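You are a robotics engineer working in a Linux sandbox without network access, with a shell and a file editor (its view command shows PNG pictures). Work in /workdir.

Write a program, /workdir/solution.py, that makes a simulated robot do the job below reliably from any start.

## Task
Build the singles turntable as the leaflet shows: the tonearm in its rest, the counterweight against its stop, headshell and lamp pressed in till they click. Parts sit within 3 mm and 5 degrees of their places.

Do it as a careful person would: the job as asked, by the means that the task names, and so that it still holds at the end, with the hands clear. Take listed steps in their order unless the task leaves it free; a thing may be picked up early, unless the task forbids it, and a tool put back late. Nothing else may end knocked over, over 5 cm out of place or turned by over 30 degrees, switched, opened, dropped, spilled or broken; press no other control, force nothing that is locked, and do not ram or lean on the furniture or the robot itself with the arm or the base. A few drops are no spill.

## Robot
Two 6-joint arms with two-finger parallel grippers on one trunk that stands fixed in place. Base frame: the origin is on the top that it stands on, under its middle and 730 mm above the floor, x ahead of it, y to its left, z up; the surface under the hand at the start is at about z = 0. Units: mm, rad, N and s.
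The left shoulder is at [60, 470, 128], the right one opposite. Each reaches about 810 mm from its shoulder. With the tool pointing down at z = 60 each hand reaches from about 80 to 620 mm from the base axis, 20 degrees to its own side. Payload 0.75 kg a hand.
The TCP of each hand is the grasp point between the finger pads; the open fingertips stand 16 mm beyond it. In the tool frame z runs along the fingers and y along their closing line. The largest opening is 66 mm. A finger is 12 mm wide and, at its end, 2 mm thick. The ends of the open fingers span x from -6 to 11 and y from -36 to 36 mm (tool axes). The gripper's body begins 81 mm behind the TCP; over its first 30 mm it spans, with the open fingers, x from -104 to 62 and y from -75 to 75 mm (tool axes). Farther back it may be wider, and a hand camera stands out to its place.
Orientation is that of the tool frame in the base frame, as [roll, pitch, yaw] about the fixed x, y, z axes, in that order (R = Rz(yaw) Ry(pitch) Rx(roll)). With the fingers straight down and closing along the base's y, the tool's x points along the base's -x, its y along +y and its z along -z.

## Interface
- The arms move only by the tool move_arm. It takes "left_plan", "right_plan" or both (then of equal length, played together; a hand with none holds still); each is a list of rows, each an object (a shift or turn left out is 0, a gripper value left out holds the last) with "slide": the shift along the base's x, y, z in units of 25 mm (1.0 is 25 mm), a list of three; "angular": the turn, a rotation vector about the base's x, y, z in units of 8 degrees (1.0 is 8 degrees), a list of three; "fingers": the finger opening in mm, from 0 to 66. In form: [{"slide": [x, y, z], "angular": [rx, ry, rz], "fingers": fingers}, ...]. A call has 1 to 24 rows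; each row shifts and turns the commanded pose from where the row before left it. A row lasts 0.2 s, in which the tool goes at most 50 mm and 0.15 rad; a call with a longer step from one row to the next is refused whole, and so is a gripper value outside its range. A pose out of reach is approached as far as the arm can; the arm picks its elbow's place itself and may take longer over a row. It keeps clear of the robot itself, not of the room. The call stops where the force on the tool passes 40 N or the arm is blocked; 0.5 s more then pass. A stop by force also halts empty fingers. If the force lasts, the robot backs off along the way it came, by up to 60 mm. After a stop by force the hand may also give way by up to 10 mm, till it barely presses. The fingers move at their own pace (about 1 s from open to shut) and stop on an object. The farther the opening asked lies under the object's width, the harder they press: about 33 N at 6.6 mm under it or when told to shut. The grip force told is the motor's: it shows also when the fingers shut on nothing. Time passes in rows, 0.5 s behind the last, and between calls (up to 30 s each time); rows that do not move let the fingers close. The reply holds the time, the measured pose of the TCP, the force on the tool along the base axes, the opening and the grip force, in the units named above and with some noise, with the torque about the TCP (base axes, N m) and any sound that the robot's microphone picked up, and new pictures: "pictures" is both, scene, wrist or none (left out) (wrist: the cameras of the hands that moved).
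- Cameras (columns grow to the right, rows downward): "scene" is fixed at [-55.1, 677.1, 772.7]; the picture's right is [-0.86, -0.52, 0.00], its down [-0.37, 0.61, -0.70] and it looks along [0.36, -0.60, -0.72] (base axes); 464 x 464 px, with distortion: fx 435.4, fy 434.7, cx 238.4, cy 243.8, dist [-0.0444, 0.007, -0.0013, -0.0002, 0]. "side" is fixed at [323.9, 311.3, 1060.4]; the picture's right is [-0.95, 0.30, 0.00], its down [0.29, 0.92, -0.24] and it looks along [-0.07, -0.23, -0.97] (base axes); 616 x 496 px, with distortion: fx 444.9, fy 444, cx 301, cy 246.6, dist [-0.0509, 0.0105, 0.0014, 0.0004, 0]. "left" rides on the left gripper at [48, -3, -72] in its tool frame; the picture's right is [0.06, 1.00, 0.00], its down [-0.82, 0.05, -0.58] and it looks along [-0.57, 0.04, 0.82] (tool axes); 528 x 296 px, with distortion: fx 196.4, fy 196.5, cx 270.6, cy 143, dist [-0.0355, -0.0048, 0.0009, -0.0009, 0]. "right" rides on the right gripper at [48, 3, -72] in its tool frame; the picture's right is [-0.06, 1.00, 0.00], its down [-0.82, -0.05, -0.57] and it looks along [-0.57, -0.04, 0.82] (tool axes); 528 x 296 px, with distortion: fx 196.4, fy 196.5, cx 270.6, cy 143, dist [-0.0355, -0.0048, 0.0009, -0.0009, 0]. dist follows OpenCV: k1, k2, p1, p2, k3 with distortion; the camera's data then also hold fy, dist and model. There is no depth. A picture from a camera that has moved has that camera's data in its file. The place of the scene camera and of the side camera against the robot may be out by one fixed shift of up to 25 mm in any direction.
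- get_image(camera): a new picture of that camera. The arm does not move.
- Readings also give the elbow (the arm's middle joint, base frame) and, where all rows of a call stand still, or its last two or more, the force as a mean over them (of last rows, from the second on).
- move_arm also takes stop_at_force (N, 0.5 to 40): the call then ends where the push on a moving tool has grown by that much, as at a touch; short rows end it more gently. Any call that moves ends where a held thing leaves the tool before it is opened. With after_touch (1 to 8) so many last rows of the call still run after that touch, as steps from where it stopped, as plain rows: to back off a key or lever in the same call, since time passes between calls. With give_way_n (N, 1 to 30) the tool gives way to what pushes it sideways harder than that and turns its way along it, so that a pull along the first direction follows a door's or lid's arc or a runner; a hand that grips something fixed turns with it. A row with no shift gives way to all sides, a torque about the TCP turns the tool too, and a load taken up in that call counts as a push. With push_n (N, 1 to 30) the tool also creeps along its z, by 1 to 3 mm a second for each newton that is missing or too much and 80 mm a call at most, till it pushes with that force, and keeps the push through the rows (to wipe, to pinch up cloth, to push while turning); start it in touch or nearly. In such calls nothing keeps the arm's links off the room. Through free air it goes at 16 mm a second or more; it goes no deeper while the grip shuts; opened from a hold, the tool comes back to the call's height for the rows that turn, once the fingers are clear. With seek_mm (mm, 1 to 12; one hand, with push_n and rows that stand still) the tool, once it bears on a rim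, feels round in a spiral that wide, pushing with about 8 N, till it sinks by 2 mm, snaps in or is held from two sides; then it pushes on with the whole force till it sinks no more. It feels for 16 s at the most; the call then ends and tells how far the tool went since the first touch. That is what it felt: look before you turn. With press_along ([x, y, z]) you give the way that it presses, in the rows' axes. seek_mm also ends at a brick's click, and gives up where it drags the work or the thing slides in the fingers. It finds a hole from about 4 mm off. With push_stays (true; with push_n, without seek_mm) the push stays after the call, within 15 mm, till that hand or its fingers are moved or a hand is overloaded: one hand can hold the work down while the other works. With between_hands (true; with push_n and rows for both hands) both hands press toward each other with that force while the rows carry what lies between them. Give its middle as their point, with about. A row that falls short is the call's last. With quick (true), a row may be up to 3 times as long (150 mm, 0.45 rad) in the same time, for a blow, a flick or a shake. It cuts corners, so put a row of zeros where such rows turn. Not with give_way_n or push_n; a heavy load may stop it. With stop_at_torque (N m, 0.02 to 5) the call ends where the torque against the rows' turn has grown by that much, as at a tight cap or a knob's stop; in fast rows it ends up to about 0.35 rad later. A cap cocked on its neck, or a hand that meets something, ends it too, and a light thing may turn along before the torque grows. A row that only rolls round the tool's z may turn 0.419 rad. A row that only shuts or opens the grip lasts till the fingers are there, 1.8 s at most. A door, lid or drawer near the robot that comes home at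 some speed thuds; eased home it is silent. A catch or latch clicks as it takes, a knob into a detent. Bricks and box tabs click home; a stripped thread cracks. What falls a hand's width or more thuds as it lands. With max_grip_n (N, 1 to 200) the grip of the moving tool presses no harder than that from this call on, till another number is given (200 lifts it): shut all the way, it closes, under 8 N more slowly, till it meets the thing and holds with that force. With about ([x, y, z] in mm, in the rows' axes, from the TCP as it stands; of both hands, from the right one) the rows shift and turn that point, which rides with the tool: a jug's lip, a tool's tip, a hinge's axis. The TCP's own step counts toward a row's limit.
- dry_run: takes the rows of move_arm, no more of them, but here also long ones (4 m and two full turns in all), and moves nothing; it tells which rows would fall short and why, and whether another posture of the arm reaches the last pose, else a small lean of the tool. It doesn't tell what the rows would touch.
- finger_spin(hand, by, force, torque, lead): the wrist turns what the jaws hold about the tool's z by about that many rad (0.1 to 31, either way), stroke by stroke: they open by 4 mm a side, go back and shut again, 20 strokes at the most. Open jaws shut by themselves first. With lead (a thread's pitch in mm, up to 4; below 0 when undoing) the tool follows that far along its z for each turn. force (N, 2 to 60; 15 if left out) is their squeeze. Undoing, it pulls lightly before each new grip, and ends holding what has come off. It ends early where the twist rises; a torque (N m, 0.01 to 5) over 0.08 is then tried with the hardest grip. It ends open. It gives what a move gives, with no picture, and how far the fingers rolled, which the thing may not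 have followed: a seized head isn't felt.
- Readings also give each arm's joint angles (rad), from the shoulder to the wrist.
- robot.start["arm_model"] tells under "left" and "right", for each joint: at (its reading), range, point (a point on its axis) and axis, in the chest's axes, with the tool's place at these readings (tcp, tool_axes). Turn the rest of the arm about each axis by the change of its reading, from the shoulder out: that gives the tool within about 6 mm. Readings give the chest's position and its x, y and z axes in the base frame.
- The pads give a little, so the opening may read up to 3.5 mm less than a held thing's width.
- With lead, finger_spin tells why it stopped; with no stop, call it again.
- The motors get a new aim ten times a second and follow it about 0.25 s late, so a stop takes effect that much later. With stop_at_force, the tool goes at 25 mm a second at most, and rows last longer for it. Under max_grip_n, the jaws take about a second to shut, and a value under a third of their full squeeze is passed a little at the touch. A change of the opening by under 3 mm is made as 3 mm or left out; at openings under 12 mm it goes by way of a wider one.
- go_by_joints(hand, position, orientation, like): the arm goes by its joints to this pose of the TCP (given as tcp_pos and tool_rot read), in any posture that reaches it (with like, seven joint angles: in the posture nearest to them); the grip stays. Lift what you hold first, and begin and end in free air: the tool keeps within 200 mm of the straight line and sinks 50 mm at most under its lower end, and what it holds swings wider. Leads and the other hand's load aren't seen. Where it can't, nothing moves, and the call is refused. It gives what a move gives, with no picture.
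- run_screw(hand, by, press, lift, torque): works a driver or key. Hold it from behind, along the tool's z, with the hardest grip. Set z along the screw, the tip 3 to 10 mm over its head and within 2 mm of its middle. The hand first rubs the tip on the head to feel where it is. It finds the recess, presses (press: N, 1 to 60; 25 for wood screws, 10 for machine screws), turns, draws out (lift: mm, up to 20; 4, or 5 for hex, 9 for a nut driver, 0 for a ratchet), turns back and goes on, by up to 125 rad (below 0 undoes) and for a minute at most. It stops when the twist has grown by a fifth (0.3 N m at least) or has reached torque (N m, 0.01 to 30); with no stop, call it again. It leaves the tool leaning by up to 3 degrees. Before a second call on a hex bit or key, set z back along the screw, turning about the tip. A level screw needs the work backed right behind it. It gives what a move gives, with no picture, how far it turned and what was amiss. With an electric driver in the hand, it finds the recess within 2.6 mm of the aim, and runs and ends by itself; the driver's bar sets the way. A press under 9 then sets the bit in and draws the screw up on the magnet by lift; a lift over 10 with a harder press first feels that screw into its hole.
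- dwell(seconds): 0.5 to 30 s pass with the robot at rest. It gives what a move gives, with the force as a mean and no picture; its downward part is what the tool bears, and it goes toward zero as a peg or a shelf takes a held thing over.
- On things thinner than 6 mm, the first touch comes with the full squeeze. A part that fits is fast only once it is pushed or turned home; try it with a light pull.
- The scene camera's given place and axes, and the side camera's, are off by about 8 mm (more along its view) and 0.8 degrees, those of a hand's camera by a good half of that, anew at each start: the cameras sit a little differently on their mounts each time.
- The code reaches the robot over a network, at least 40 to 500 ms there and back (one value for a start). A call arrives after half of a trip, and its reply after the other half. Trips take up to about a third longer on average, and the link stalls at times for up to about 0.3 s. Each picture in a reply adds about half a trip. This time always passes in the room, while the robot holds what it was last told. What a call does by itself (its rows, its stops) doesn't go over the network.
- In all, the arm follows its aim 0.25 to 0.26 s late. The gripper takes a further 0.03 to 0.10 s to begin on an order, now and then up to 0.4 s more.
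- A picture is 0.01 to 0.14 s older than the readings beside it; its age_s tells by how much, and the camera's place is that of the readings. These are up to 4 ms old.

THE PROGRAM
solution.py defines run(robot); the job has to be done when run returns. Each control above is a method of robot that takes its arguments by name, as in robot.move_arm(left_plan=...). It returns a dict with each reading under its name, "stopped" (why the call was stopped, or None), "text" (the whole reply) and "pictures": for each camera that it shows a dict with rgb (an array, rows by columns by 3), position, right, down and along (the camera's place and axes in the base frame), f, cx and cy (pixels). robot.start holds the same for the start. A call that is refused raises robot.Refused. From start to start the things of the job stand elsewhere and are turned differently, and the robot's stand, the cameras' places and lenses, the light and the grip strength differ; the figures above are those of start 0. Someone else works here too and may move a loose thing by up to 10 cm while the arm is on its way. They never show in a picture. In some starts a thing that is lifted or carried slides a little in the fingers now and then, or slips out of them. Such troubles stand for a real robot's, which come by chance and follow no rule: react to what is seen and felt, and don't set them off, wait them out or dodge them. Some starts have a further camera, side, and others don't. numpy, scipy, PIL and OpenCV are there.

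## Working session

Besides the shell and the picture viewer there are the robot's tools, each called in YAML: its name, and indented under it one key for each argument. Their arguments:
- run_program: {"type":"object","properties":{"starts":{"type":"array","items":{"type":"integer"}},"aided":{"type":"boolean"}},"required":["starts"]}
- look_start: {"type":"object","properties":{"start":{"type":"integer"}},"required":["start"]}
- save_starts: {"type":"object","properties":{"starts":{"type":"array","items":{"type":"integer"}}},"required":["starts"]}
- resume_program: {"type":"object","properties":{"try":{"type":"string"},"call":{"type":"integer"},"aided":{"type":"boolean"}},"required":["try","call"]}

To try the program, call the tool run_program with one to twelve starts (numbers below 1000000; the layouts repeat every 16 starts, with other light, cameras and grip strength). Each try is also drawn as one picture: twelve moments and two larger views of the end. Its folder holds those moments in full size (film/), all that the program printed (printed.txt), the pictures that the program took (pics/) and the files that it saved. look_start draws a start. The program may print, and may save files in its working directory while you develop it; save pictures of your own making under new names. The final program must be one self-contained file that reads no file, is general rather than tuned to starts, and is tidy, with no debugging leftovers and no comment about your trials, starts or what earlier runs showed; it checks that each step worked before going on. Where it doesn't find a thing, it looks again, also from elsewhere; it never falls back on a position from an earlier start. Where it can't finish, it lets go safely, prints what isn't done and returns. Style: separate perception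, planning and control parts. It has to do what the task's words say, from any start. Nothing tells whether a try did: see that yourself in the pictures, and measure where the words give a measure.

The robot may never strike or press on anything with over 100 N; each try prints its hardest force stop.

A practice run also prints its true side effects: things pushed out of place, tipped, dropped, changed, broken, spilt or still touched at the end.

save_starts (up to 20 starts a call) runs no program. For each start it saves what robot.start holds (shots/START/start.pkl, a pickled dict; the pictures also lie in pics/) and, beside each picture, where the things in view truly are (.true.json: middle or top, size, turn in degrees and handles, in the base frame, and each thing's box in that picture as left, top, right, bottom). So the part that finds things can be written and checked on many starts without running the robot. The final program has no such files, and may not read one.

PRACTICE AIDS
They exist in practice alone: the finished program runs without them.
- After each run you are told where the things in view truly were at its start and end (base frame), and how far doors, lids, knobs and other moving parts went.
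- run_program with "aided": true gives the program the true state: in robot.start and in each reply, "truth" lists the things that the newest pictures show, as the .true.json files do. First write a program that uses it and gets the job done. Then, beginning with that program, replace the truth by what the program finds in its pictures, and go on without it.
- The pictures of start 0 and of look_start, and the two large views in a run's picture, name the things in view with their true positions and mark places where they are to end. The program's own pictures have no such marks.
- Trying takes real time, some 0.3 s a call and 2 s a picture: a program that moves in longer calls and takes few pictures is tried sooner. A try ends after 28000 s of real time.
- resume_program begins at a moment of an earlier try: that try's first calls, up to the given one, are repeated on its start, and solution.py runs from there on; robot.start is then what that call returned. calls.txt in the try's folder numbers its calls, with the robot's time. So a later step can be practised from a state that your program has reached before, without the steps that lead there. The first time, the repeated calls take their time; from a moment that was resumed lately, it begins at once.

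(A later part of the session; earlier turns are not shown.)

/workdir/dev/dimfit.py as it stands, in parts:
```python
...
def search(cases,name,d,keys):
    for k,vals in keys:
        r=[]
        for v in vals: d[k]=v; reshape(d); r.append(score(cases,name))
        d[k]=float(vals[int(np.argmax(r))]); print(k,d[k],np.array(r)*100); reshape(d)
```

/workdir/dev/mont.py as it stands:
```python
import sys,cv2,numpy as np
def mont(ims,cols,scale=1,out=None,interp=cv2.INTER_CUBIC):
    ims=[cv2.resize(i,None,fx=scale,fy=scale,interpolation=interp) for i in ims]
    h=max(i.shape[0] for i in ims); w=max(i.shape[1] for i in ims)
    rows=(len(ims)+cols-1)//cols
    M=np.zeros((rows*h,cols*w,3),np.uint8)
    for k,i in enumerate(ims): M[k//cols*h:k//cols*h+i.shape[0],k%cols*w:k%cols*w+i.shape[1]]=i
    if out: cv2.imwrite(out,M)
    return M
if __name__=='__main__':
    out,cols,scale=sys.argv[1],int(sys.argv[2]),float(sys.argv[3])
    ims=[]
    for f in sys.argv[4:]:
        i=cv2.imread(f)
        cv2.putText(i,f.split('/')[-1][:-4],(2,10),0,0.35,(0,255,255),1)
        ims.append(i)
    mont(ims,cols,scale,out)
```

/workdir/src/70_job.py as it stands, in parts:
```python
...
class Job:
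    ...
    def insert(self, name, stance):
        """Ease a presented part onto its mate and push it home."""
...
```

View /workdir/pics/m.png

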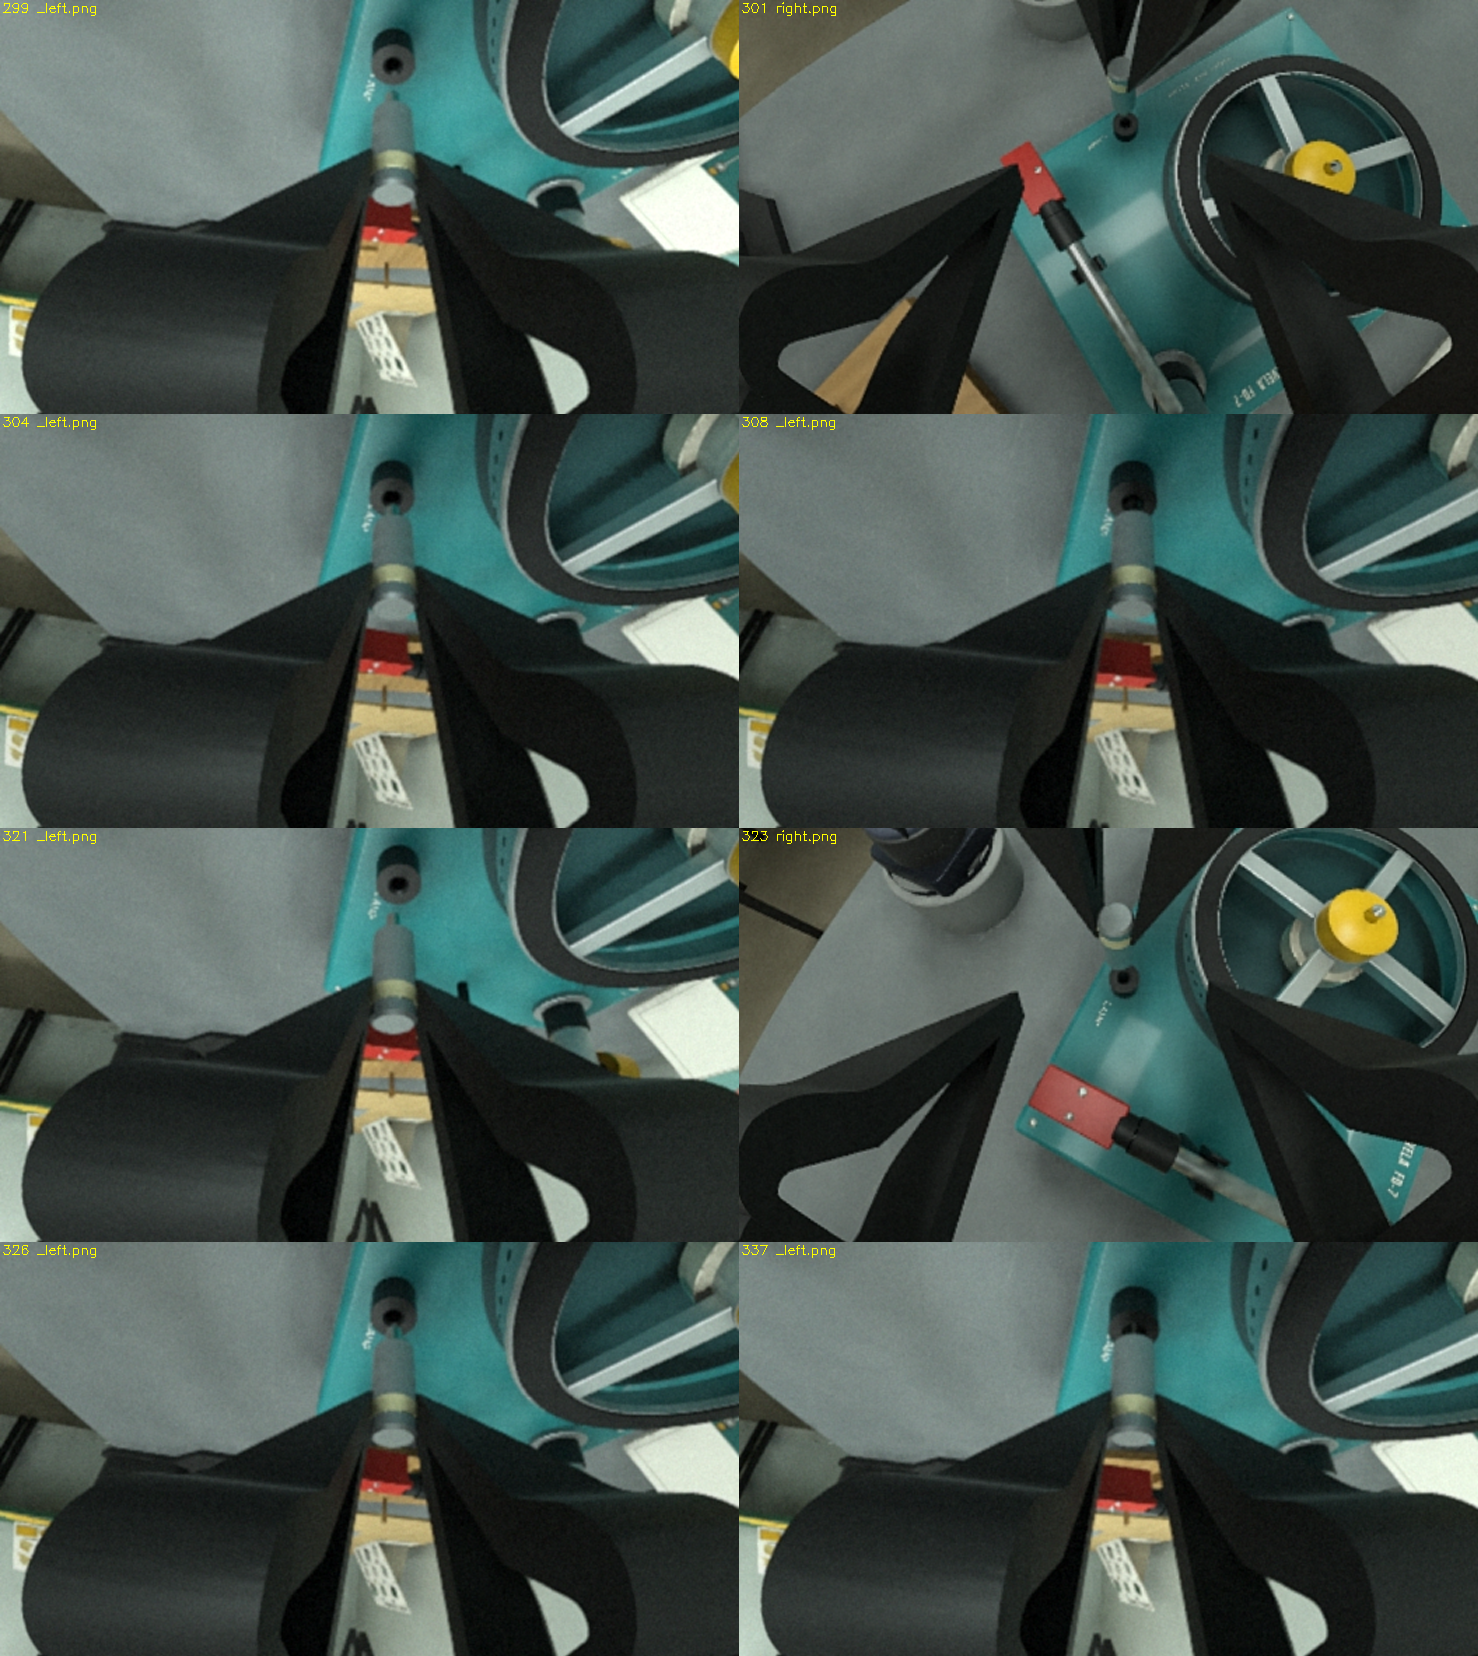

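```bash
cd /workdir; grep -n -i -B1 -A6 "weight" solution.py | sed -n 1,90p; ls pics | head -80
```

```text
508-
509:WEIGHT = Shape([
510-    rod(Z, ORIGIN, -10.3, 10.3, 15.8, BRASS),
511-    hole(Z, 10.3 * Z, 5),
512-    hole(-Z, -10.3 * Z, 5)], is_round=True)
513-
514-HEADSHELL = Shape([
515-    box((-48.4, -10.7), (-9.4, 9.4), (1.5, 4.3), RED),
--
527-SHAPES = {"plinth": PLINTH, "board": BOARD, "leaflet": LEAFLET, "hub": HUB, "platter": PLATTER, "adapter": ADAPTER,
528:          "tonearm": TONEARM, "weight": WEIGHT, "headshell": HEADSHELL, "lamp": LAMP}
529-
530-# Where the parts that have a cradle on the board lie in it.
531-CRADLES = {"tonearm": Pose(t=(55.2, -76.6, 25.4)),
532:           "weight": Pose(turn(Y, 90), (70, -6, 32)),
533-           "headshell": Pose(t=(-50.5, -5, 39.5))}
534-
535-# What each part goes onto, and its pose in that thing's frame when it sits there.
536-SEATS = {"hub": ("plinth", Pose(t=BEARING - 22.4 * Z)),
537-         "platter": ("hub", Pose(t=30.7 * Z)),
538-         "adapter": ("platter", Pose(t=26.1 * Z)),
539-         "tonearm": ("plinth", Pose(t=PIVOT + 27.2 * Z)),
540:         "weight": ("tonearm", Pose(turn(Y, 90), TUBE + 30.5 * X)),
541-         "headshell": ("tonearm", Pose(t=TUBE - 121.3 * X)),
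542-         "lamp": ("plinth", Pose(t=SOCKET + 2.4 * Z))}
543-
544-STOCKED_BOARD = Shape(BOARD.solids + [solid.placed(pose) for name, pose in CRADLES.items()
545-                                      for solid in SHAPES[name].solids])
546-
--
676-        for _ in range(7):
677:            weights = np.exp(-0.5 * (((miss - estimate) / (0.3, 0.08, 0.08)) ** 2).sum(1)) + 1e-9
678:            estimate = weights @ miss / weights.sum()
679-        picture.cast = np.clip(estimate, (-0.9, -0.25, -0.3), (0.9, 0.25, 0.3))
680-
681-
682-class Edges:
683-    """The visible edge points of some things, each with the edges in the picture that may belong to it."""
684-
--
779-        """Given how far each point is thought to be off: how far its edge lies, and how sure that match is."""
780:        weights = self.score * np.exp(-0.5 * ((self.offset - expected[:, None]) / np.reshape(blur, (-1, 1))) ** 2)
781:        total = weights.sum(1)
782:        return (weights ** 2 * self.offset).sum(1) / ((weights ** 2).sum(1) + 1e-30), total / (total + 0.15)
783-
784-
785-HANDS = ("left", "right")
786-OTHER = {"left": "right", "right": "left"}
787-FINGER_NAMES = {hand: [f"{hand} finger {index}" for index in (0, 1)] for hand in HANDS}
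788-
--
1024-        _, solid, count = np.unique(edges.owner * 100 + edges.solid, return_inverse=True, return_counts=True)
1025:        edges.weight = edges.trust / (1 + count[solid] / 40)
1026-        return edges, jacobian
1027-
1028-    def fit(self, views, names, rounds=NEAR):
1029-        """Bring the estimate into line with the edges of the named things in the views, and tell each one's support."""
1030-        prior = np.linalg.inv(self.covariance)
1031-        total = np.zeros(len(prior))
--
1038-                    offset, sure = edges.assign(jacobian @ step, blur)
1039:                    weighted = jacobian * (0.6 * sure * edges.weight / blur ** 2)[:, None]
1040:                    information += weighted.T @ jacobian
1041:                    pull += weighted.T @ offset
1042-                step = np.linalg.solve(information, pull)
1043-            total += step
1044-            for key, value in self.mean.items():
1045-                change = step[self._rows(key)]
1046-                self.mean[key] = value.nudged(change) if isinstance(value, Pose) else value + change
1047-        self.covariance = np.linalg.inv(information)
--
1135-            own = material == surface
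1136:            weights = own * np.exp(broad / 3)
1137-            for _ in range(2):
1138:                sums = cv2.boxFilter(np.dstack([tones * weights[..., None], weights]), -1, (31, 31))
1139-                shade = (sums[..., :3] + 0.02 * TONE_MEAN[surface]) / (sums[..., 3:] + 0.02)
1140-                miss = (tones - shade) @ TONE_WHITENING[surface].T
1141-                miss[..., 0] *= np.where(miss[..., 0] < 0, 0.7, 2.0)
1142-                local = -4 * np.log1p((miss ** 2).sum(-1) / 5)
1143:                weights = own * np.exp((broad + local) / 3)
1144-            expected[own] = local[own] + TONE_PEAK[surface]
1145-        return expected
1146-
1147-    def rate(self, Rs, ts, blur):
1148-        """About the summed log odds of the pixels that the shape would cover, for many poses at once."""
1149-        shape, score = self.shape, np.zeros(len(ts))
--
1552-                    *SEATS["tonearm"], -Z, 20.9, (ORIGIN, TUBE + REST - PIVOT), (Z,), play=(1, 2.5, 1)),
1553:    "weight": Part(grips(ORIGIN, Y, 31.5) + makeshifts(10 * Y, Z, 20.6, [0]),
1554-                   spins(15) + [spin @ Pose(turn(X, 180)) for spin in spins(15)],
all_scene.png
l1.png
l4.png
m.png
m2.png
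```

```bash
cd /workdir && export OMP_NUM_THREADS=1 && cat > dev/wv.py <<'E'
# closest views of the weight in a run (by brass-coloured area), cropped
import sys,glob,cv2,json,numpy as np; sys.path.insert(0,'/workdir/dev')
from mont import mont
ims=[]
for run,spots in [('036_start1013',[(466,-234,32),(426,-5,101)]),('036_start1012',[(402,-305,32),(376,-55,101)])]:
    for spot in spots:
        c=[]
        for p in sorted(glob.glob(f'runs/{run}/pics/*.png')):
            if 'scene' in p or 'side' in p: continue
            j=json.load(open(p[:-3]+'json'))
            d=np.array(spot)-j['position']; z=d@j['along']
            if z<30: continue
            u=j['cx']+j['f']*(d@j['right'])/z; v=j['cy']+j['f']*(d@j['down'])/z
            if not(45<u<483 and 45<v<251): continue
            im=cv2.imread(p)[int(v)-45:int(v)+45,int(u)-45:int(u)+45]
            h=cv2.cvtColor(im,cv2.COLOR_BGR2HSV); a=((h[...,0]>17)&(h[...,0]<30)&(h[...,1]>140)).sum()
            c.append((np.linalg.norm(d),a,p,im,d/np.linalg.norm(d)))
        c=[x for x in sorted(c,key=lambda x:x[0]) if x[1]>150]
        seen=[]
        for x in c:
            if all(x[4]@y>0.97 for y in seen) or not seen:
                pass
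            if all(x[4]@y<0.96 for y in seen):
                seen.append(x[4]); im=cv2.resize(x[3],None,fx=3,fy=3,interpolation=cv2.INTER_CUBIC)
                cv2.putText(im,f'{run[-4:]} {x[2][-13:-4]} dx{x[4][0]:.1f}',(2,12),0,0.45,(0,255,255)); ims.append(im)
                if len(seen)==5: break
mont(ims,5,1,'pics/m.png')
E
python dev/wv.py; cat runs/036_start1013/pics/000_left.json
```

```text
{"position": [296.1, 87.5, 331.9], "right": [-0.0597, 0.9981, 0.0113], "down": [0.8209, 0.0427, 0.5695], "along": [0.568, 0.0433, -0.8219], "f": 196.4, "cx": 270.6, "cy": 143.0, "fy": 196.5, "dist": [-0.0355, -0.0048, 0.0009, -0.0009, 0], "model": "radial", "age_s": 0.04}
```

View /workdir/pics/m.png

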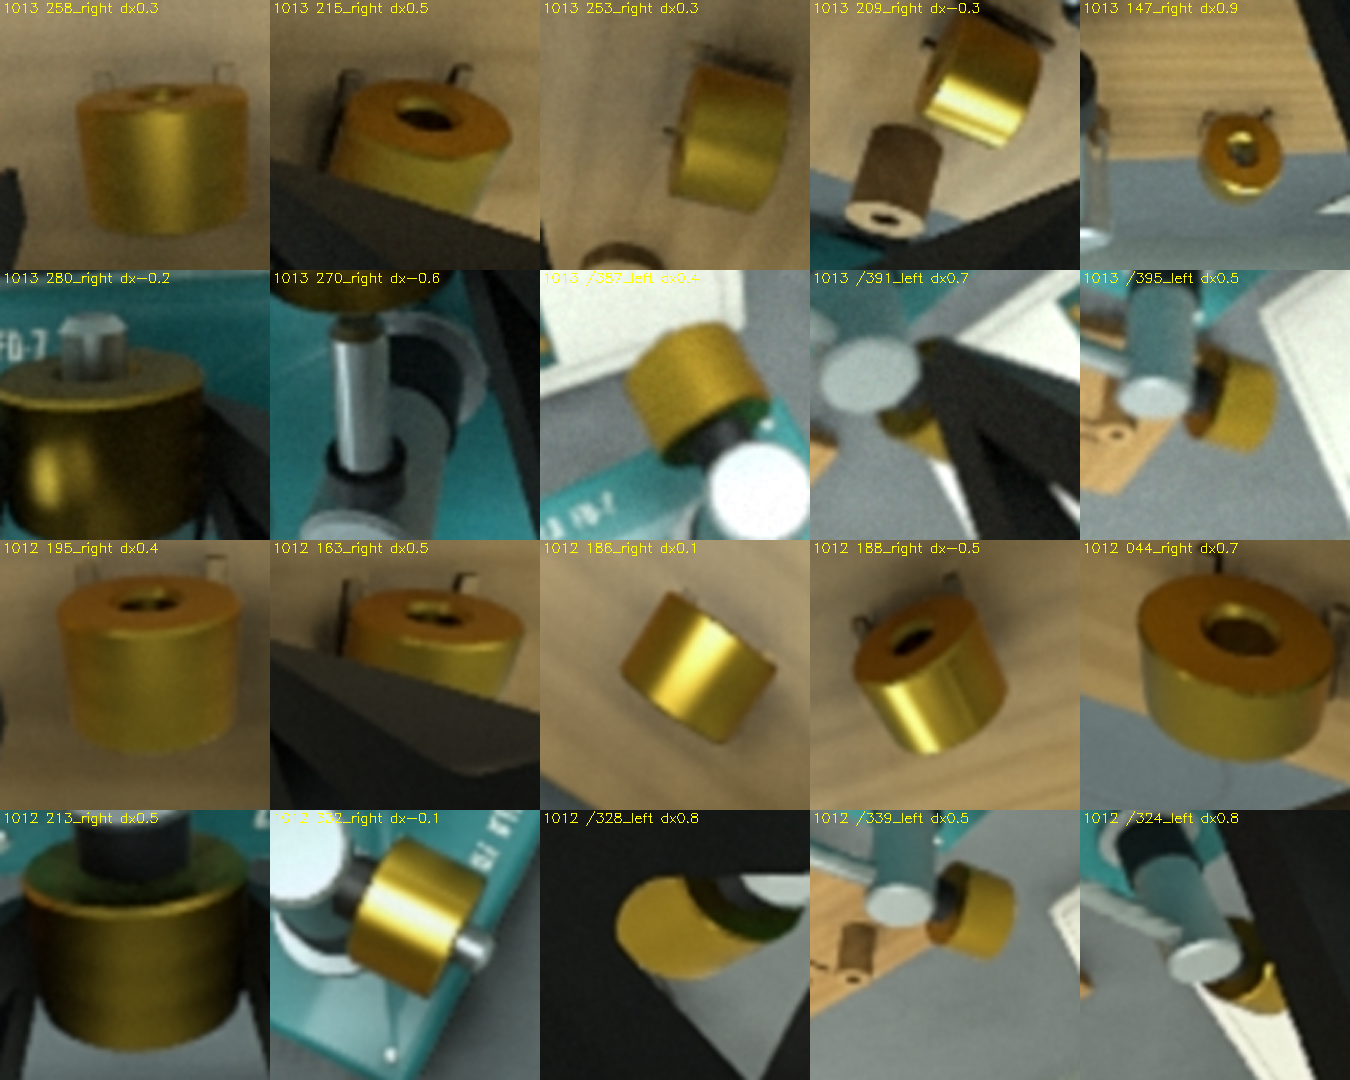

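```bash
cd /workdir && export OMP_NUM_THREADS=1 && cat dev/trace.py | head -80; cat dev/f1.py; ls runs | grep -c .; ls runs/035_start190
```

```text
# dev harness: records calls, traces job steps, replays an earlier record before going live
import pickle as _pickle, traceback as _tb, time as _time, json as _json, os as _os
np.set_printoptions(precision=1,suppress=True,linewidth=220)
_TRUE={'spoked platter':'platter','spindle hub':'hub','tonearm':'tonearm','centre adapter':'adapter','counterweight':'weight','headshell':'headshell','stylus lamp':'lamp','turntable plinth':'plinth','parts board':'board','turntable leaflet':'leaflet'}
class Done(BaseException): pass
class Rec:
    def __init__(s,robot,old=None):
        s.robot=robot; s.old=old or []; s.start=old[0][2] if old else robot.start; s.Refused=robot.Refused if robot else ValueError
        s.log=[('start',{},s.start)]; s.notes=[]; s.depth=0; s.t0=_time.time(); s.truth={}; s.snaps=[]
    def __getattr__(s,n):
        def g(**k):
            if len(s.log)<len(s.old):
                n0,k0,r=s.old[len(s.log)]
                if n0!=n or set(k0)!=set(k): raise Done(f'replay differs at {len(s.log)}: {n0} {set(k0)} / {n} {set(k)}')
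            elif s.robot is None: raise Done('end of record')
            else:
                try: r=getattr(s.robot,n)(**k)
                except s.Refused as e: r=('refused',str(e))
            s.log.append((n,k,r))
            if isinstance(r,tuple): s.note('REFUSED',r[1][:200]); raise s.Refused(r[1])
            for t in r.get('truth') or []: s.truth[_TRUE.get(t['name'],t['name'])]=t
            lines=[l for l in r.get('text','').split('\n') if l and not l.startswith(('time_s','left_','right_','chest','truth','left joints','right joints','stopped in','force stops so far','stops so far'))]
            if n!='get_image' and (lines or r.get('stopped')): s.note('>>',(r.get('stopped') or '').replace('; the commanded pose is now the measured one','').replace('stopped in ',''),' | '.join(lines)[:400])
            return r
        return g
    def note(s,*a):
        line=f'{len(s.log)-1:4d} '+' '*s.depth+' '.join(str(x) for x in a); s.notes.append(line)
        if s.robot is None and _os.environ.get('V'): print(line,flush=True)
    def save(s):
        for n,k,r in s.log:
            if isinstance(r,dict):
                for p in r.get('pictures',{}).values(): p['rgb']=np.asarray(p['rgb'],np.uint8)
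        _pickle.dump((s.log,s.notes),open('rec.pkl','wb')); open('notes.txt','w').write('\n'.join(s.notes)+'\n')
REC=None; JOB=None
def _short(v):
    if isinstance(v,Stance): return f"<{v.hand} w{v.grip.width:g} d{v.grip.spot[2]:g} lean{degrees_between(v.tool.R[:,2],-Z):.0f} op{v.opening:.0f} c{v.cost:.1f}>"
    if isinstance(v,Misfit): return f'aside {v.aside:.1f} short {v.short:.1f} tilt {v.tilt:.1f}'
    if isinstance(v,Support): return f'{v.share*100:.0f}/{v.count:.0f}'
    if isinstance(v,Handover): return _short(v.giving)+_short(v.taking)+f' c{v.cost:.1f}'
    if isinstance(v,Pose): return str(v.t)
    if isinstance(v,(float,np.floating)): return f'{v:.2f}'
    if isinstance(v,tuple): return ' '.join(map(_short,v))
    if isinstance(v,(str,int,bool,np.bool_)): return str(v)
    if isinstance(v,dict) and v and isinstance(next(iter(v.values())),Support): return ' '.join(f'{k[:4]}{s.share*100:.0f}/{s.count:.0f}'+'!'*int(s.denies) for k,s in v.items() if s.count>8 and 'finger' not in k)
    if isinstance(v,list) and v and isinstance(v[0],Sighting): return ' '.join(f'[m{f.merit:.0f} s{f.support.share:.2f}/{f.support.count:.0f} o{f.odds/max(f.pixels,1):.1f}]' for f in v[:3])
    return ''
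def _where(name):
    W=JOB.world
    if name not in W.parent: return '-'
    P=JOB.motion.pose(name); c=P(SHAPES[name].centre)
    out=f'{name} at {c} tilt {degrees_between(P.R[:,2],Z):.1f}'
    if name in REC.truth: t=REC.truth[name]; out+=f" true-est {np.array(t['centre'])-c} tilt {t['tilt']} yaw {t['yaw']}"
    return out
def _trace(owner,name,enter=False,after=None):
    f=owner[name] if isinstance(owner,dict) else getattr(owner,name,None)
    if f is None: return
    def g(*a,**k):
        label=name+' '+' '.join(x for x in a if isinstance(x,str)); t=_time.time()
        if enter: REC.note(label,f'({_time.time()-REC.t0:.0f}s)'); REC.depth+=1
        try: r=f(*a,**k)
        except Unable as e:
            if not hasattr(e,'noted'): e.noted=1; REC.note('UNABLE',label,':',e)
            raise
        except Exception:
            if name in ('fit','review','put_down','withdraw','survey'): REC.note('CRASH',_tb.format_exc()[-700:].replace('\n',' / '))
            raise
        finally: REC.depth-=enter
        extra=after(a,r) if after else ''
        if not enter or _short(r) or extra: REC.note('='+label,_short(r),extra,f'{_time.time()-t:.0f}s' if _time.time()-t>5 and not enter else '')
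        return r
    if isinstance(owner,dict): owner[name]=g
    else: setattr(owner,name,g)
def _held(a,r):
    W=JOB.world; n=[n for n,p in W.parent.items() if p==a[1]]
    return '' if not n else f'| held {W.mean[n[0]].t} ax {W.mean[n[0]].R[:,2]*57.3} gap {JOB.arms.gap(a[1])} | '+_where(n[0])
import io as _io
class _P(_pickle.Pickler):
    def persistent_id(s,o): return o.__name__ if isinstance(o,type) and globals().get(o.__name__) is o and o.__module__==Pose.__module__ else 'REC' if o is REC else None
class _U(_pickle.Unpickler):
    def persistent_load(s,n): return globals()[n]
# dev/f1.py run from to : forces and poses
import sys; sys.path.insert(0,'/workdir/dev')
from core import *
run=sys.argv[1]; log,_=load_rec(run)
for c in range(int(sys.argv[2]),int(sys.argv[3])+1):
    n,k,r=log[c]
    if n=='get_image' or not isinstance(r,dict) or not r: continue
    h=k.get('hand') or ('left' if 'left_plan' in k else 'right')
    print(c,n[:4],h[0],'tcp',r[h+'_tcp_pos'],'F',r[h+'_ft_force'],'T',r[h+'_ft_torque'],'q',np.round(np.array(r[h+'_joint angles'])[[0,1,3,4,5,6]],3).tolist(),'gap',r[h+'_finger_gap'],(r['stopped'] or '')[:30])
169
calls.txt
film
film.png
notes.txt
pics
printed.txt
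rec.pkl
snap104.pkl
snap122.pkl
snap141.pkl
snap156.pkl
snap183.pkl
snap197.pkl
snap213.pkl
snap228.pkl
snap24.pkl
snap244.pkl
snap286.pkl
snap59.pkl
snap75.pkl
snap89.pkl
solution.py
```

```bash
cd /workdir && cat src/40_find.py
```

```text
RANDOM = np.random.default_rng(1)
LEAST_TABLE = np.array([[-55, -525], [680, 550]])
WORK_AREA = np.array([[-160, -680], [760, 680]])
SEARCH_SPOTS = [np.array([x, y, 10]) for x in (-50, 70, 200, 330, 460) for y in range(-585, 586, 130)]
SIGHT = 420
UPRIGHT = ("plinth", "board", "leaflet")


def in_work_area(points):
    return np.all((points[..., :2] > WORK_AREA[0]) & (points[..., :2] < WORK_AREA[1]), -1)


def off_the_table(points, tones):
    """Which of some points in the table's plane lie past its edges, judged strip by strip from their tones."""
    grey, off = likeness(tones, TABLE) > -7, np.zeros(len(points), bool)
    for along, (low, high) in zip(points.T, LEAST_TABLE.T):
        _, strips, sizes = np.unique(along // 12, return_inverse=True, return_counts=True)
        off |= ((along < low) | (along > high)) & (np.bincount(strips, grey) < 0.5 * sizes)[strips]
    return off


class Evidence:
    """What a view shows beyond the things that are known: the log odds of each of a shape's materials at each pixel."""

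    def __init__(self, world, view, shape, without=(), in_mid_air=False):
        self.shape, self.picture, self.camera = shape, view.picture, world.camera(view)
        things = list(world.scene(view, without).values())
        measure_cast(self.picture, things, self.camera)
        self.rays = np.zeros(self.picture.smooth.shape, np.float32)
        self.distance, material = self.rays[..., 0].copy(), np.zeros(self.rays.shape[:2], np.uint8)
        for rows in np.array_split(np.arange(len(material)), 6):
            rays = self.picture.rays(np.dstack(np.meshgrid(np.arange(material.shape[1]), rows))) @ self.camera.R.T
            hits = cast(things, self.camera.t, rays.reshape(-1, 3))
            self.rays[rows], self.distance[rows] = rays, hits.distance.reshape(len(rows), -1)
            material[rows] = hits.material.reshape(len(rows), -1)
        self.depth = cv2.erode(self.distance, np.ones((3, 3)))
        tones, near = self.picture.tones(self.picture.smooth), np.ones((5, 5), np.uint8)
        points = self.camera.t + self.rays * self.distance[..., None]
        material[~in_work_area(points)] = UNKNOWN
        bare = material == TABLE
        material[bare] = np.where(off_the_table(points[bare], tones[bare]), UNKNOWN, TABLE)
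        murky = (cv2.dilate(material, near) != cv2.erode(material, near)) | (material >= PAPER)

        def chance(kind):
            return np.exp(likeness(tones, kind) + TONE_PEAK[kind])

        otherwise = np.exp(self._expected(tones, material)) + 0.04 * sum(map(chance, range(UNKNOWN + 1)))
        most = np.where(murky & (not in_mid_air), 0, np.inf)
        self.odds = {kind: np.minimum(np.log(chance(kind) / otherwise + 0.1), most).astype(np.float32)
                     for kind in {solid.material for solid in shape.solids} - set(NONDESCRIPT)}

    @staticmethod
    def _expected(tones, material):
        """The log likelihood of each pixel if it shows what is known; large surfaces are held to their own shade."""
        broad = np.vstack([likeness(*rows) for rows in zip(np.array_split(tones, 6), np.array_split(material, 6))])
        expected = broad + TONE_PEAK[material]
        for surface in (TABLE, WOOD, TEAL, MAT):
            own = material == surface
            weights = own * np.exp(broad / 3)
            for _ in range(2):
                sums = cv2.boxFilter(np.dstack([tones * weights[..., None], weights]), -1, (31, 31))
                shade = (sums[..., :3] + 0.02 * TONE_MEAN[surface]) / (sums[..., 3:] + 0.02)
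                miss = (tones - shade) @ TONE_WHITENING[surface].T
                miss[..., 0] *= np.where(miss[..., 0] < 0, 0.7, 2.0)
                local = -4 * np.log1p((miss ** 2).sum(-1) / 5)
                weights = own * np.exp((broad + local) / 3)
            expected[own] = local[own] + TONE_PEAK[surface]
        return expected

    def rate(self, Rs, ts, blur):
        """About the summed log odds of the pixels that the shape would cover, for many poses at once."""
        shape, score = self.shape, np.zeros(len(ts))
        centres = self.camera.inv(ts + Rs @ shape.centre)
        margin = -shape.reach * self.picture.focal[0] / np.maximum(centres[:, 2:], 30)
        shown = np.flatnonzero((centres[:, 2] > 30) & (np.linalg.norm(centres, axis=1) < SIGHT + shape.reach)
                               & self.picture.holds(self.picture.project(centres), margin))
        odds = {kind: cv2.GaussianBlur(cv2.dilate(each, np.ones((3, 3))) if blur > 1.2 else each, (0, 0), blur)
                for kind, each in self.odds.items() if len(shown)}
        for first in range(0, len(shown), 400):
            some = shown[first:first + 400]
            score[some] = self._cover(odds, self.camera.R.T @ Rs[some], self.camera.inv(ts[some]))
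        return score

    def _cover(self, odds, Rs, ts):
        """The odds summed over the spots that face the camera, for poses in its frame."""
        spots, seen = self.shape.spots
        points = spots[:, :3].astype(np.float32) @ Rs.astype(np.float32).transpose(0, 2, 1) + ts.astype(np.float32)[:, None]
        eyes = -np.einsum("nij,ni->nj", Rs, ts)
        facing = (eyes @ spots[:, 3:6].T - (spots[:, :3] * spots[:, 3:6]).sum(1)).clip(0)
        area = spots[0, 7] * facing * self.picture.focal[0] ** 2 / np.maximum(points[..., 2], 30) ** 3
        area *= seen[((eyes - self.shape.centre) @ Shape.SIDES.T).argmax(1)] & (points[..., 2] > 30)
        pixels = self.picture.project(points).astype(np.float32)
        area *= cv2.remap(self.depth, pixels, None, cv2.INTER_NEAREST) > np.linalg.norm(points, axis=-1) - 8
        score = 0
        for kind in np.unique(spots[:, 6]).astype(int):
            own = spots[:, 6] == kind
            score += (cv2.remap(odds[kind], np.ascontiguousarray(pixels[:, own]), None, cv2.INTER_LINEAR) * area[:, own]).sum(1)
        return score

    def judge(self, pose, camera):
        """The summed log odds of the pixels that the shape covers, seen from camera, and how many they are."""
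        pose = self.camera @ camera.inv @ pose
        offset = pose(self.shape.centre) - self.camera.t
        near = self.rays @ offset > np.sqrt(max(offset @ offset - self.shape.reach ** 2, 0))
        hits = cast([(self.shape.solids, pose)], self.camera.t, self.rays[near].astype(float))
        shown = (hits.owner == 0) & (hits.distance < self.depth[near] + 4)
        odds = np.hstack([each[near][shown & (hits.material == kind)] for kind, each in self.odds.items()])
        return np.array([odds.sum(), len(odds)], float)

    def propose(self, Rs):
        """For each rotation a place that lays a spot of the shape on a likely pixel, about as if it rested there."""
        spots = self.shape.spots[0]
        picked = spots[RANDOM.integers(len(spots), size=len(Rs))]
        ts = np.full((len(Rs), 3), np.nan)
        lowest = (Rs[:, 2].astype(np.float32) @ spots[:, :3].T.astype(np.float32)).min(1)
        for kind in np.unique(picked[:, 6]).astype(int):
            own = np.flatnonzero(picked[:, 6] == kind)
            chance = cv2.GaussianBlur(self.odds[kind], (0, 0), 1.2).clip(0).ravel().astype(float) ** 2
            if chance.sum() > 1:
                pixels = RANDOM.choice(len(chance), len(own), p=chance / chance.sum())
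                rays = self.rays.reshape(-1, 3)[pixels]
                behind = self.camera.t[2] + rays[:, 2] * self.distance.ravel()[pixels]
                offsets = np.einsum("nij,nj->ni", Rs[own], picked[own, :3])
                floor = np.where(RANDOM.random(len(own)) < 0.6, behind, RANDOM.choice([0, 16, DECK], len(own)))
                way = (floor + offsets[:, 2] - lowest[own] - self.camera.t[2]) / np.minimum(rays[:, 2], -0.1)
                ts[own] = self.camera.t + rays * way[:, None] - offsets
        return ts


def random_rotations(count, upright):
    """Any heading; unless upright, half of them lie on one of the thing's six sides and half are anyhow."""
    yaws = Rotation.from_rotvec(RANDOM.uniform(0, 2 * np.pi, (count, 1)) * Z).as_matrix()
    if upright:
        return yaws
    sides = np.array([swing(side, Z) for side in (Z, Z, -Z, X, -X, Y, -Y)])
    anyhow = Rotation.from_quat(RANDOM.normal(size=(count, 4))).as_matrix()
    return np.where(RANDOM.random((count, 1, 1)) < 0.5, yaws @ sides[RANDOM.integers(7, size=count)], anyhow)


def distinct(shape, Rs, ts, scores, count, apart):
    """The indices of the best poses that differ from each other by so many mm at the thing's ends."""
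    probes = shape.centre + shape.reach * (np.array([Z, -Z]) if shape.is_round else np.array([X, -X, Y]))
    marks = (probes @ Rs.transpose(0, 2, 1) + ts[:, None]).reshape(len(ts), -1) / np.sqrt(len(probes))
    left, chosen = np.argsort(-scores), []
    while len(left) and len(chosen) < count:
        chosen.append(left[0])
        left = left[np.linalg.norm(marks[left] - marks[left[0]], axis=1) > apart]
    return np.array(chosen)


def climb(shape, evidence, Rs, ts, upright=False, count=4):
    """From many guesses, the few poses at which the shape explains the evidence best, the best first."""
    def rate(Rs, ts, blur):
        return sum(each.rate(Rs, ts, blur) for each in evidence)

    freedom = np.array([1, 1, 0, 0, 0, 1] if upright else [1] * 6)
    size = np.sqrt(shape.reach / 30)
    scores = rate(Rs, ts, 2.0)
    for keep, children, stride, blur in ((80, 16, 5, 2), (50, 24, 3.5, 1.5), (30, 30, 2.5, 1), (20, 40, 1.6, 1),
                                         (12, 50, 1.1, 0.7), (10, 50, 0.7, 0.7)):
        best = distinct(shape, Rs, ts, scores, keep, 6 * size)
        Rs, ts = np.repeat(Rs[best], children, 0), np.repeat(ts[best], children, 0)
        steps = RANDOM.normal(size=(len(ts), 6)) * freedom * stride * size * RANDOM.uniform(0.3, 1.2, (len(ts), 1))
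        steps[::children] = 0
        centres = ts + Rs @ shape.centre + steps[:, :3]
        Rs = Rotation.from_rotvec(1.6 * steps[:, 3:] / shape.reach).as_matrix() @ Rs
        ts = centres - Rs @ shape.centre
        scores = rate(Rs, ts, blur)
        best = np.arange(0, len(ts), children) + scores.reshape(-1, children).argmax(1)
        Rs, ts, scores = Rs[best], ts[best], scores[best]
    return [Pose(Rs[i], ts[i]) for i in distinct(shape, Rs, ts, scores, count, 10 * size)]


def guesses(shape, evidence, upright=False, near=None, within=np.inf, count=4, seats=()):
    """Likely poses of a thing that rests somewhere in view, or is swung round on one of some seats."""
    Rs = random_rotations(len(evidence) * (12000 // len(evidence)), upright)
    ts = np.vstack([each.propose(share) for each, share in zip(evidence, np.split(Rs, len(evidence)))])
    if upright:
        ts[:, 2] *= 0
    centres = (ts + Rs @ shape.centre)[:, :2]
    good = in_work_area(centres)
    if near is not None:
        good &= np.linalg.norm(centres - near[:2], axis=1) < within
    good = RANDOM.permutation(np.flatnonzero(good))[:4000]
    Rs, ts = Rs[good], ts[good]
    for seat in seats:
        Rs, ts = np.vstack([Rs, random_rotations(400, True) @ seat.R]), np.vstack([ts, np.tile(seat.t, (400, 1))])
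    return climb(shape, evidence, Rs, ts, upright, count) if len(ts) else []


@dataclass
class Sighting:
    """A pose of a thing, with the estimate that holds it and how well the views bear it out."""
    world: World
    support: Support
    odds: float
    pixels: float
    merit: float

    @property
    def promising(self):
        return self.sound or self.merit > 2 and self.odds > 0

    @property
    def sound(self):
        """Whether both the colours and the edges speak for it, or many of the edges do."""
        share, count = self.support.share, self.support.count
        return self.merit > 0 and (share > 0.4 and self.odds > 0.1 * self.pixels > 0 or share > 0.56 and count > 60)


def seat_in(world, name):
    """The pose that a part has on its mate, as a list; that is empty while the mate is not known to stand."""
    mate, seat = SEATS.get(name, (None, None))
    return [world.pose(mate) @ seat] if mate in world.standing() else []


def weigh(world, name, pose, views, evidence, rounds):
    """Try a pose of a thing that stands free: fit it to the views in a copy of the world, and rate the result."""
    world, shape = world.copy(), SHAPES[name]
    if name in UPRIGHT:
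        world.put(name, pose, SLIDING, share=2.5)
    else:
        world.put(name, pose, TUMBLING)
    support = world.fit(views, [name], rounds)[name]
    pose = world.mean[name]
    odds, pixels = sum(each.judge(pose, world.camera(view)) for each, view in zip(evidence, views))
    gap = min([height_over_table(shape, pose)]
              + [gap_between((shape, pose), other) for other in world.standing(world.family(name)).values()])
    if any(np.linalg.norm(seat.t - pose.t) < 25 for seat in seat_in(world, name)):
        gap = max(gap, 0)
    merit = max(odds, -0.2 * pixels) / 50 + support.count * (support.share - 0.4) - min(max(abs(gap) - 1, 0) ** 2, 40)
    return Sighting(world, support, odds, pixels, merit)


def flips(name, pose):
    """The pose of a round part that is turned end over end, as a list; that is empty for other things."""
    middle = Pose(t=BULK.get(name, 0) * Z)
    return [pose @ middle @ Pose(turn(X, 180)) @ middle.inv] if name in BULK and SHAPES[name].is_round else []


def sight(world, name, views, near=None, within=np.inf, rounds=NEAR, known=()):
    """The likely poses of a thing that stands free somewhere in the views, the likeliest first."""
    shape = STOCKED_BOARD if name == "board" and name not in world.parent else SHAPES[name]
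    evidence = [Evidence(world, view, shape, world.family(name)) for view in views]
    seats = [seat for seat in seat_in(world, name) if near is not None and np.linalg.norm(seat.t - near) < 100]
    poses = guesses(shape, evidence, name in UPRIGHT, near, within, seats=seats) + seats
    if name == "platter":
        poses += guesses(shape, evidence, True, near, within, count=2)
    poses += [*known, world.pose(name)] if name in world.parent else known
    found = [weigh(world, name, pose, views, evidence, rounds) for pose in poses]
    for _ in range(2 if found and name in BULK else 0):
        best = max(found, key=lambda each: each.merit).world.pose(name)
        middle = Pose(t=best(BULK[name] * Z))
        level = middle @ Pose(swing(best.R[:, 2], Z)) @ middle.inv @ best
        found += [weigh(world, name, pose, views, evidence, rounds)
                  for pose in (level, *flips(name, best), *flips(name, level))]
    return sorted(found, key=lambda each: -each.merit)


def is_in_doubt(name, found):
    """Whether the likeliest sighting of a part has a close rival that lies the other way round."""
    axis = found[0].world.pose(name).R[:, 2]
    return name in BULK and any(each.merit > found[0].merit - 10 and each.world.pose(name).R[:, 2] @ axis < 0
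                                for each in found)


def calibrate(world, hand, views):
    """Find where a hand's camera sits from the fingers in its views: the best of the fits from several first guesses."""
    def attempt(offset):
        trial = world.copy()
        trial.mean[hand, "mount"] = world.mean[hand, "mount"].moved(offset)
        return sum(each.matched for each in trial.fit(views, FINGER_NAMES[hand], FAR).values()), trial

    world.adopt(max(map(attempt, [ORIGIN, *itertools.product((-5, 5), repeat=3)]), key=lambda pair: pair[0])[1])


def match(world, view, names):
    """A copy of the world that is fitted to the named things and the fingers in a view, and each one's support."""
    def attempt(rounds):
        trial = world.copy()
        support = trial.fit([view], names + sum(FINGER_NAMES.values(), []), rounds)
        return sum(each.matched for each in support.values()), trial, support

    best = attempt(NEAR)
    if best[0] < 0.6 * sum(each.count for each in best[2].values()):
        wide = attempt(FAR[1:])
        best = wide if wide[0] > 1.05 * best[0] else best
    return best[1:]


def shifts(world, view, name):
    """Poses in its parent's frame to which a thing may have shifted: near ones, then the likeliest in the fingers."""
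    pose, shape, hand = world.mean[name], SHAPES[name], world.parent[name]
    yield pose
    for step in world.slack[name].T:
        if np.linalg.norm(step * np.repeat([1, shape.reach], 3)) > 3.5:
            yield from (pose.nudged(1.5 * sign * step) for sign in (-1, 1))
    yield from flips(name, pose)
    if hand in HANDS:
        turns = Rotation.from_rotvec(RANDOM.normal(0, 0.55, (6000, 1)) * Y).as_matrix()
        Rs, ts = turns @ pose.R, PAD + turns @ (pose.t - PAD) + RANDOM.normal(0, 10, (len(turns), 3)) * [1, 0, 1]
        tool = world.view_tool(view, hand)
        scores = Evidence(world, view, shape, [name], True).rate(tool.R @ Rs, tool(ts), 1.0)
        yield from (Pose(Rs[index], ts[index]) for index in distinct(shape, Rs, ts, scores, 8, 6))


def track(world, view, name, support):
    """A pose near a thing's known one that the view bears out clearly better; or None."""
    best, least = None, max(support.share + 0.12, 0.5)
    for pose in shifts(world, view, name):
        trial = world.copy()
        trial.loosen(name)
        trial.mean[name] = pose
        found = trial.fit([view], world.family(name), FAR[1:])[name]
        if found.share > least and found.count > 0.5 * support.count and found.matched > 1.2 * support.matched:
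            best, least = trial.mean[name], found.share
        if best and least > 0.68:
            break
    if not best and support.denies and world.parent[name] is None:
        found = sight(world, name, [view], world.centre(name), 140, FAR[1:])
        if found[0].sound and found[0].support.count > 30 and not found[0].support.weak:
            best = found[0].world.mean[name]
    return best


def observe(world, view, without=()):
    """Take in a view, follow things that have shifted, and tell each thing's support. A denied one stays as it was."""
    world.add_view(view)
    names = [name for name in world.parent if name not in without]
    fitted, support = match(world, view, names)
    for name in sorted(names, key=lambda name: -support[name].count):
        pose = support[name].weak and track(fitted, view, name, support[name])
        if pose:
            world.mean[name] = pose
            if world.parent[name] in HANDS:
                world.slack[name] = slipping(pose)
            world.loosen(name)
            fitted, support = match(world, view, names)
    if any(support[name].denies for name in names):
        fitted = match(world, view, [name for name in names if not support[name].denies])[0]
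    world.adopt(fitted)
    return support
```

```bash
cd /workdir && export OMP_NUM_THREADS=1 OPENBLAS_NUM_THREADS=1 && cat > dev/wy.py <<'E'
import sys,glob,pickle,re
for d in sorted(glob.glob('/workdir/runs/03[1-9]_*')+glob.glob('/workdir/runs/029_*')+glob.glob('/workdir/runs/04*')):
    if len(sys.argv)>1 and not re.search(sys.argv[1],d): continue
    try: log,notes=pickle.load(open(d+'/rec.pkl','rb'))
    except Exception as e: continue
    ys=[(t['yaw'],t['tilt'],t['centre']) for n,k,r in log if isinstance(r,dict) for t in r.get('truth') or [] if t['name']=='counterweight']
    if not ys: continue
    tr=[l for l in open(d+'/printed.txt') if 'Trouble' in l]
    if abs(ys[-1][0]+90)>6: print(d[-13:],ys[0],ys[-1],[t.strip()[9:50] for t in tr])
    else: print(d[-3:],end=' ')
E
python dev/wy.py
```

```text
/029_start133 (-79.0, 90, [466.0, -234.0, 32.0]) (89.0, 90, [425.0, -6.0, 101.0]) []
134 /029_start144 (-78.0, 90, [413.0, -229.0, 32.0]) (90.0, 90, [425.0, -6.0, 101.0]) []
145 146 /029_start147 (-86.0, 90, [381.0, -234.0, 32.0]) (90.0, 90, [426.0, -5.0, 101.0]) []
148 151 153 155 157 159 002 005 002 /033_start160 (-78.0, 90, [413.0, -229.0, 32.0]) (90.0, 90, [427.0, -5.0, 101.0]) ['the tonearm has shifted in the fingers.']
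161 162 /033_start163 (-86.0, 90, [381.0, -234.0, 32.0]) (90.0, 90, [426.0, -5.0, 101.0]) ['the right hand does not come to rest wher', 'the lamp is no longer where it was.']
164 /033_start165 (-79.0, 90, [466.0, -234.0, 32.0]) (90.0, 90, [425.0, -6.0, 101.0]) []
166 167 168 169 170 171 172 173 174 175 /034_start176 (-78.0, 90, [413.0, -229.0, 32.0]) (90.0, 90, [426.0, -6.0, 101.0]) []
177 178 /034_start179 (-86.0, 90, [381.0, -234.0, 32.0]) (89.0, 90, [425.0, -6.0, 101.0]) ['the weight has shifted in the fingers.']
180 /034_start181 (-79.0, 90, [466.0, -234.0, 32.0]) (90.0, 90, [426.0, -5.0, 101.0]) []
182 183 184 185 186 187 188 189 /035_start190 (-70.0, 90, [454.0, -193.0, 32.0]) (90.0, 90, [426.0, -5.0, 101.0]) []
191 /035_start192 (-78.0, 90, [413.0, -229.0, 32.0]) (90.0, 90, [426.0, -5.0, 101.0]) ['the platter is no longer where it was.']
193 194 /035_start195 (-86.0, 90, [381.0, -234.0, 32.0]) (90.0, 90, [426.0, -5.0, 101.0]) []
```

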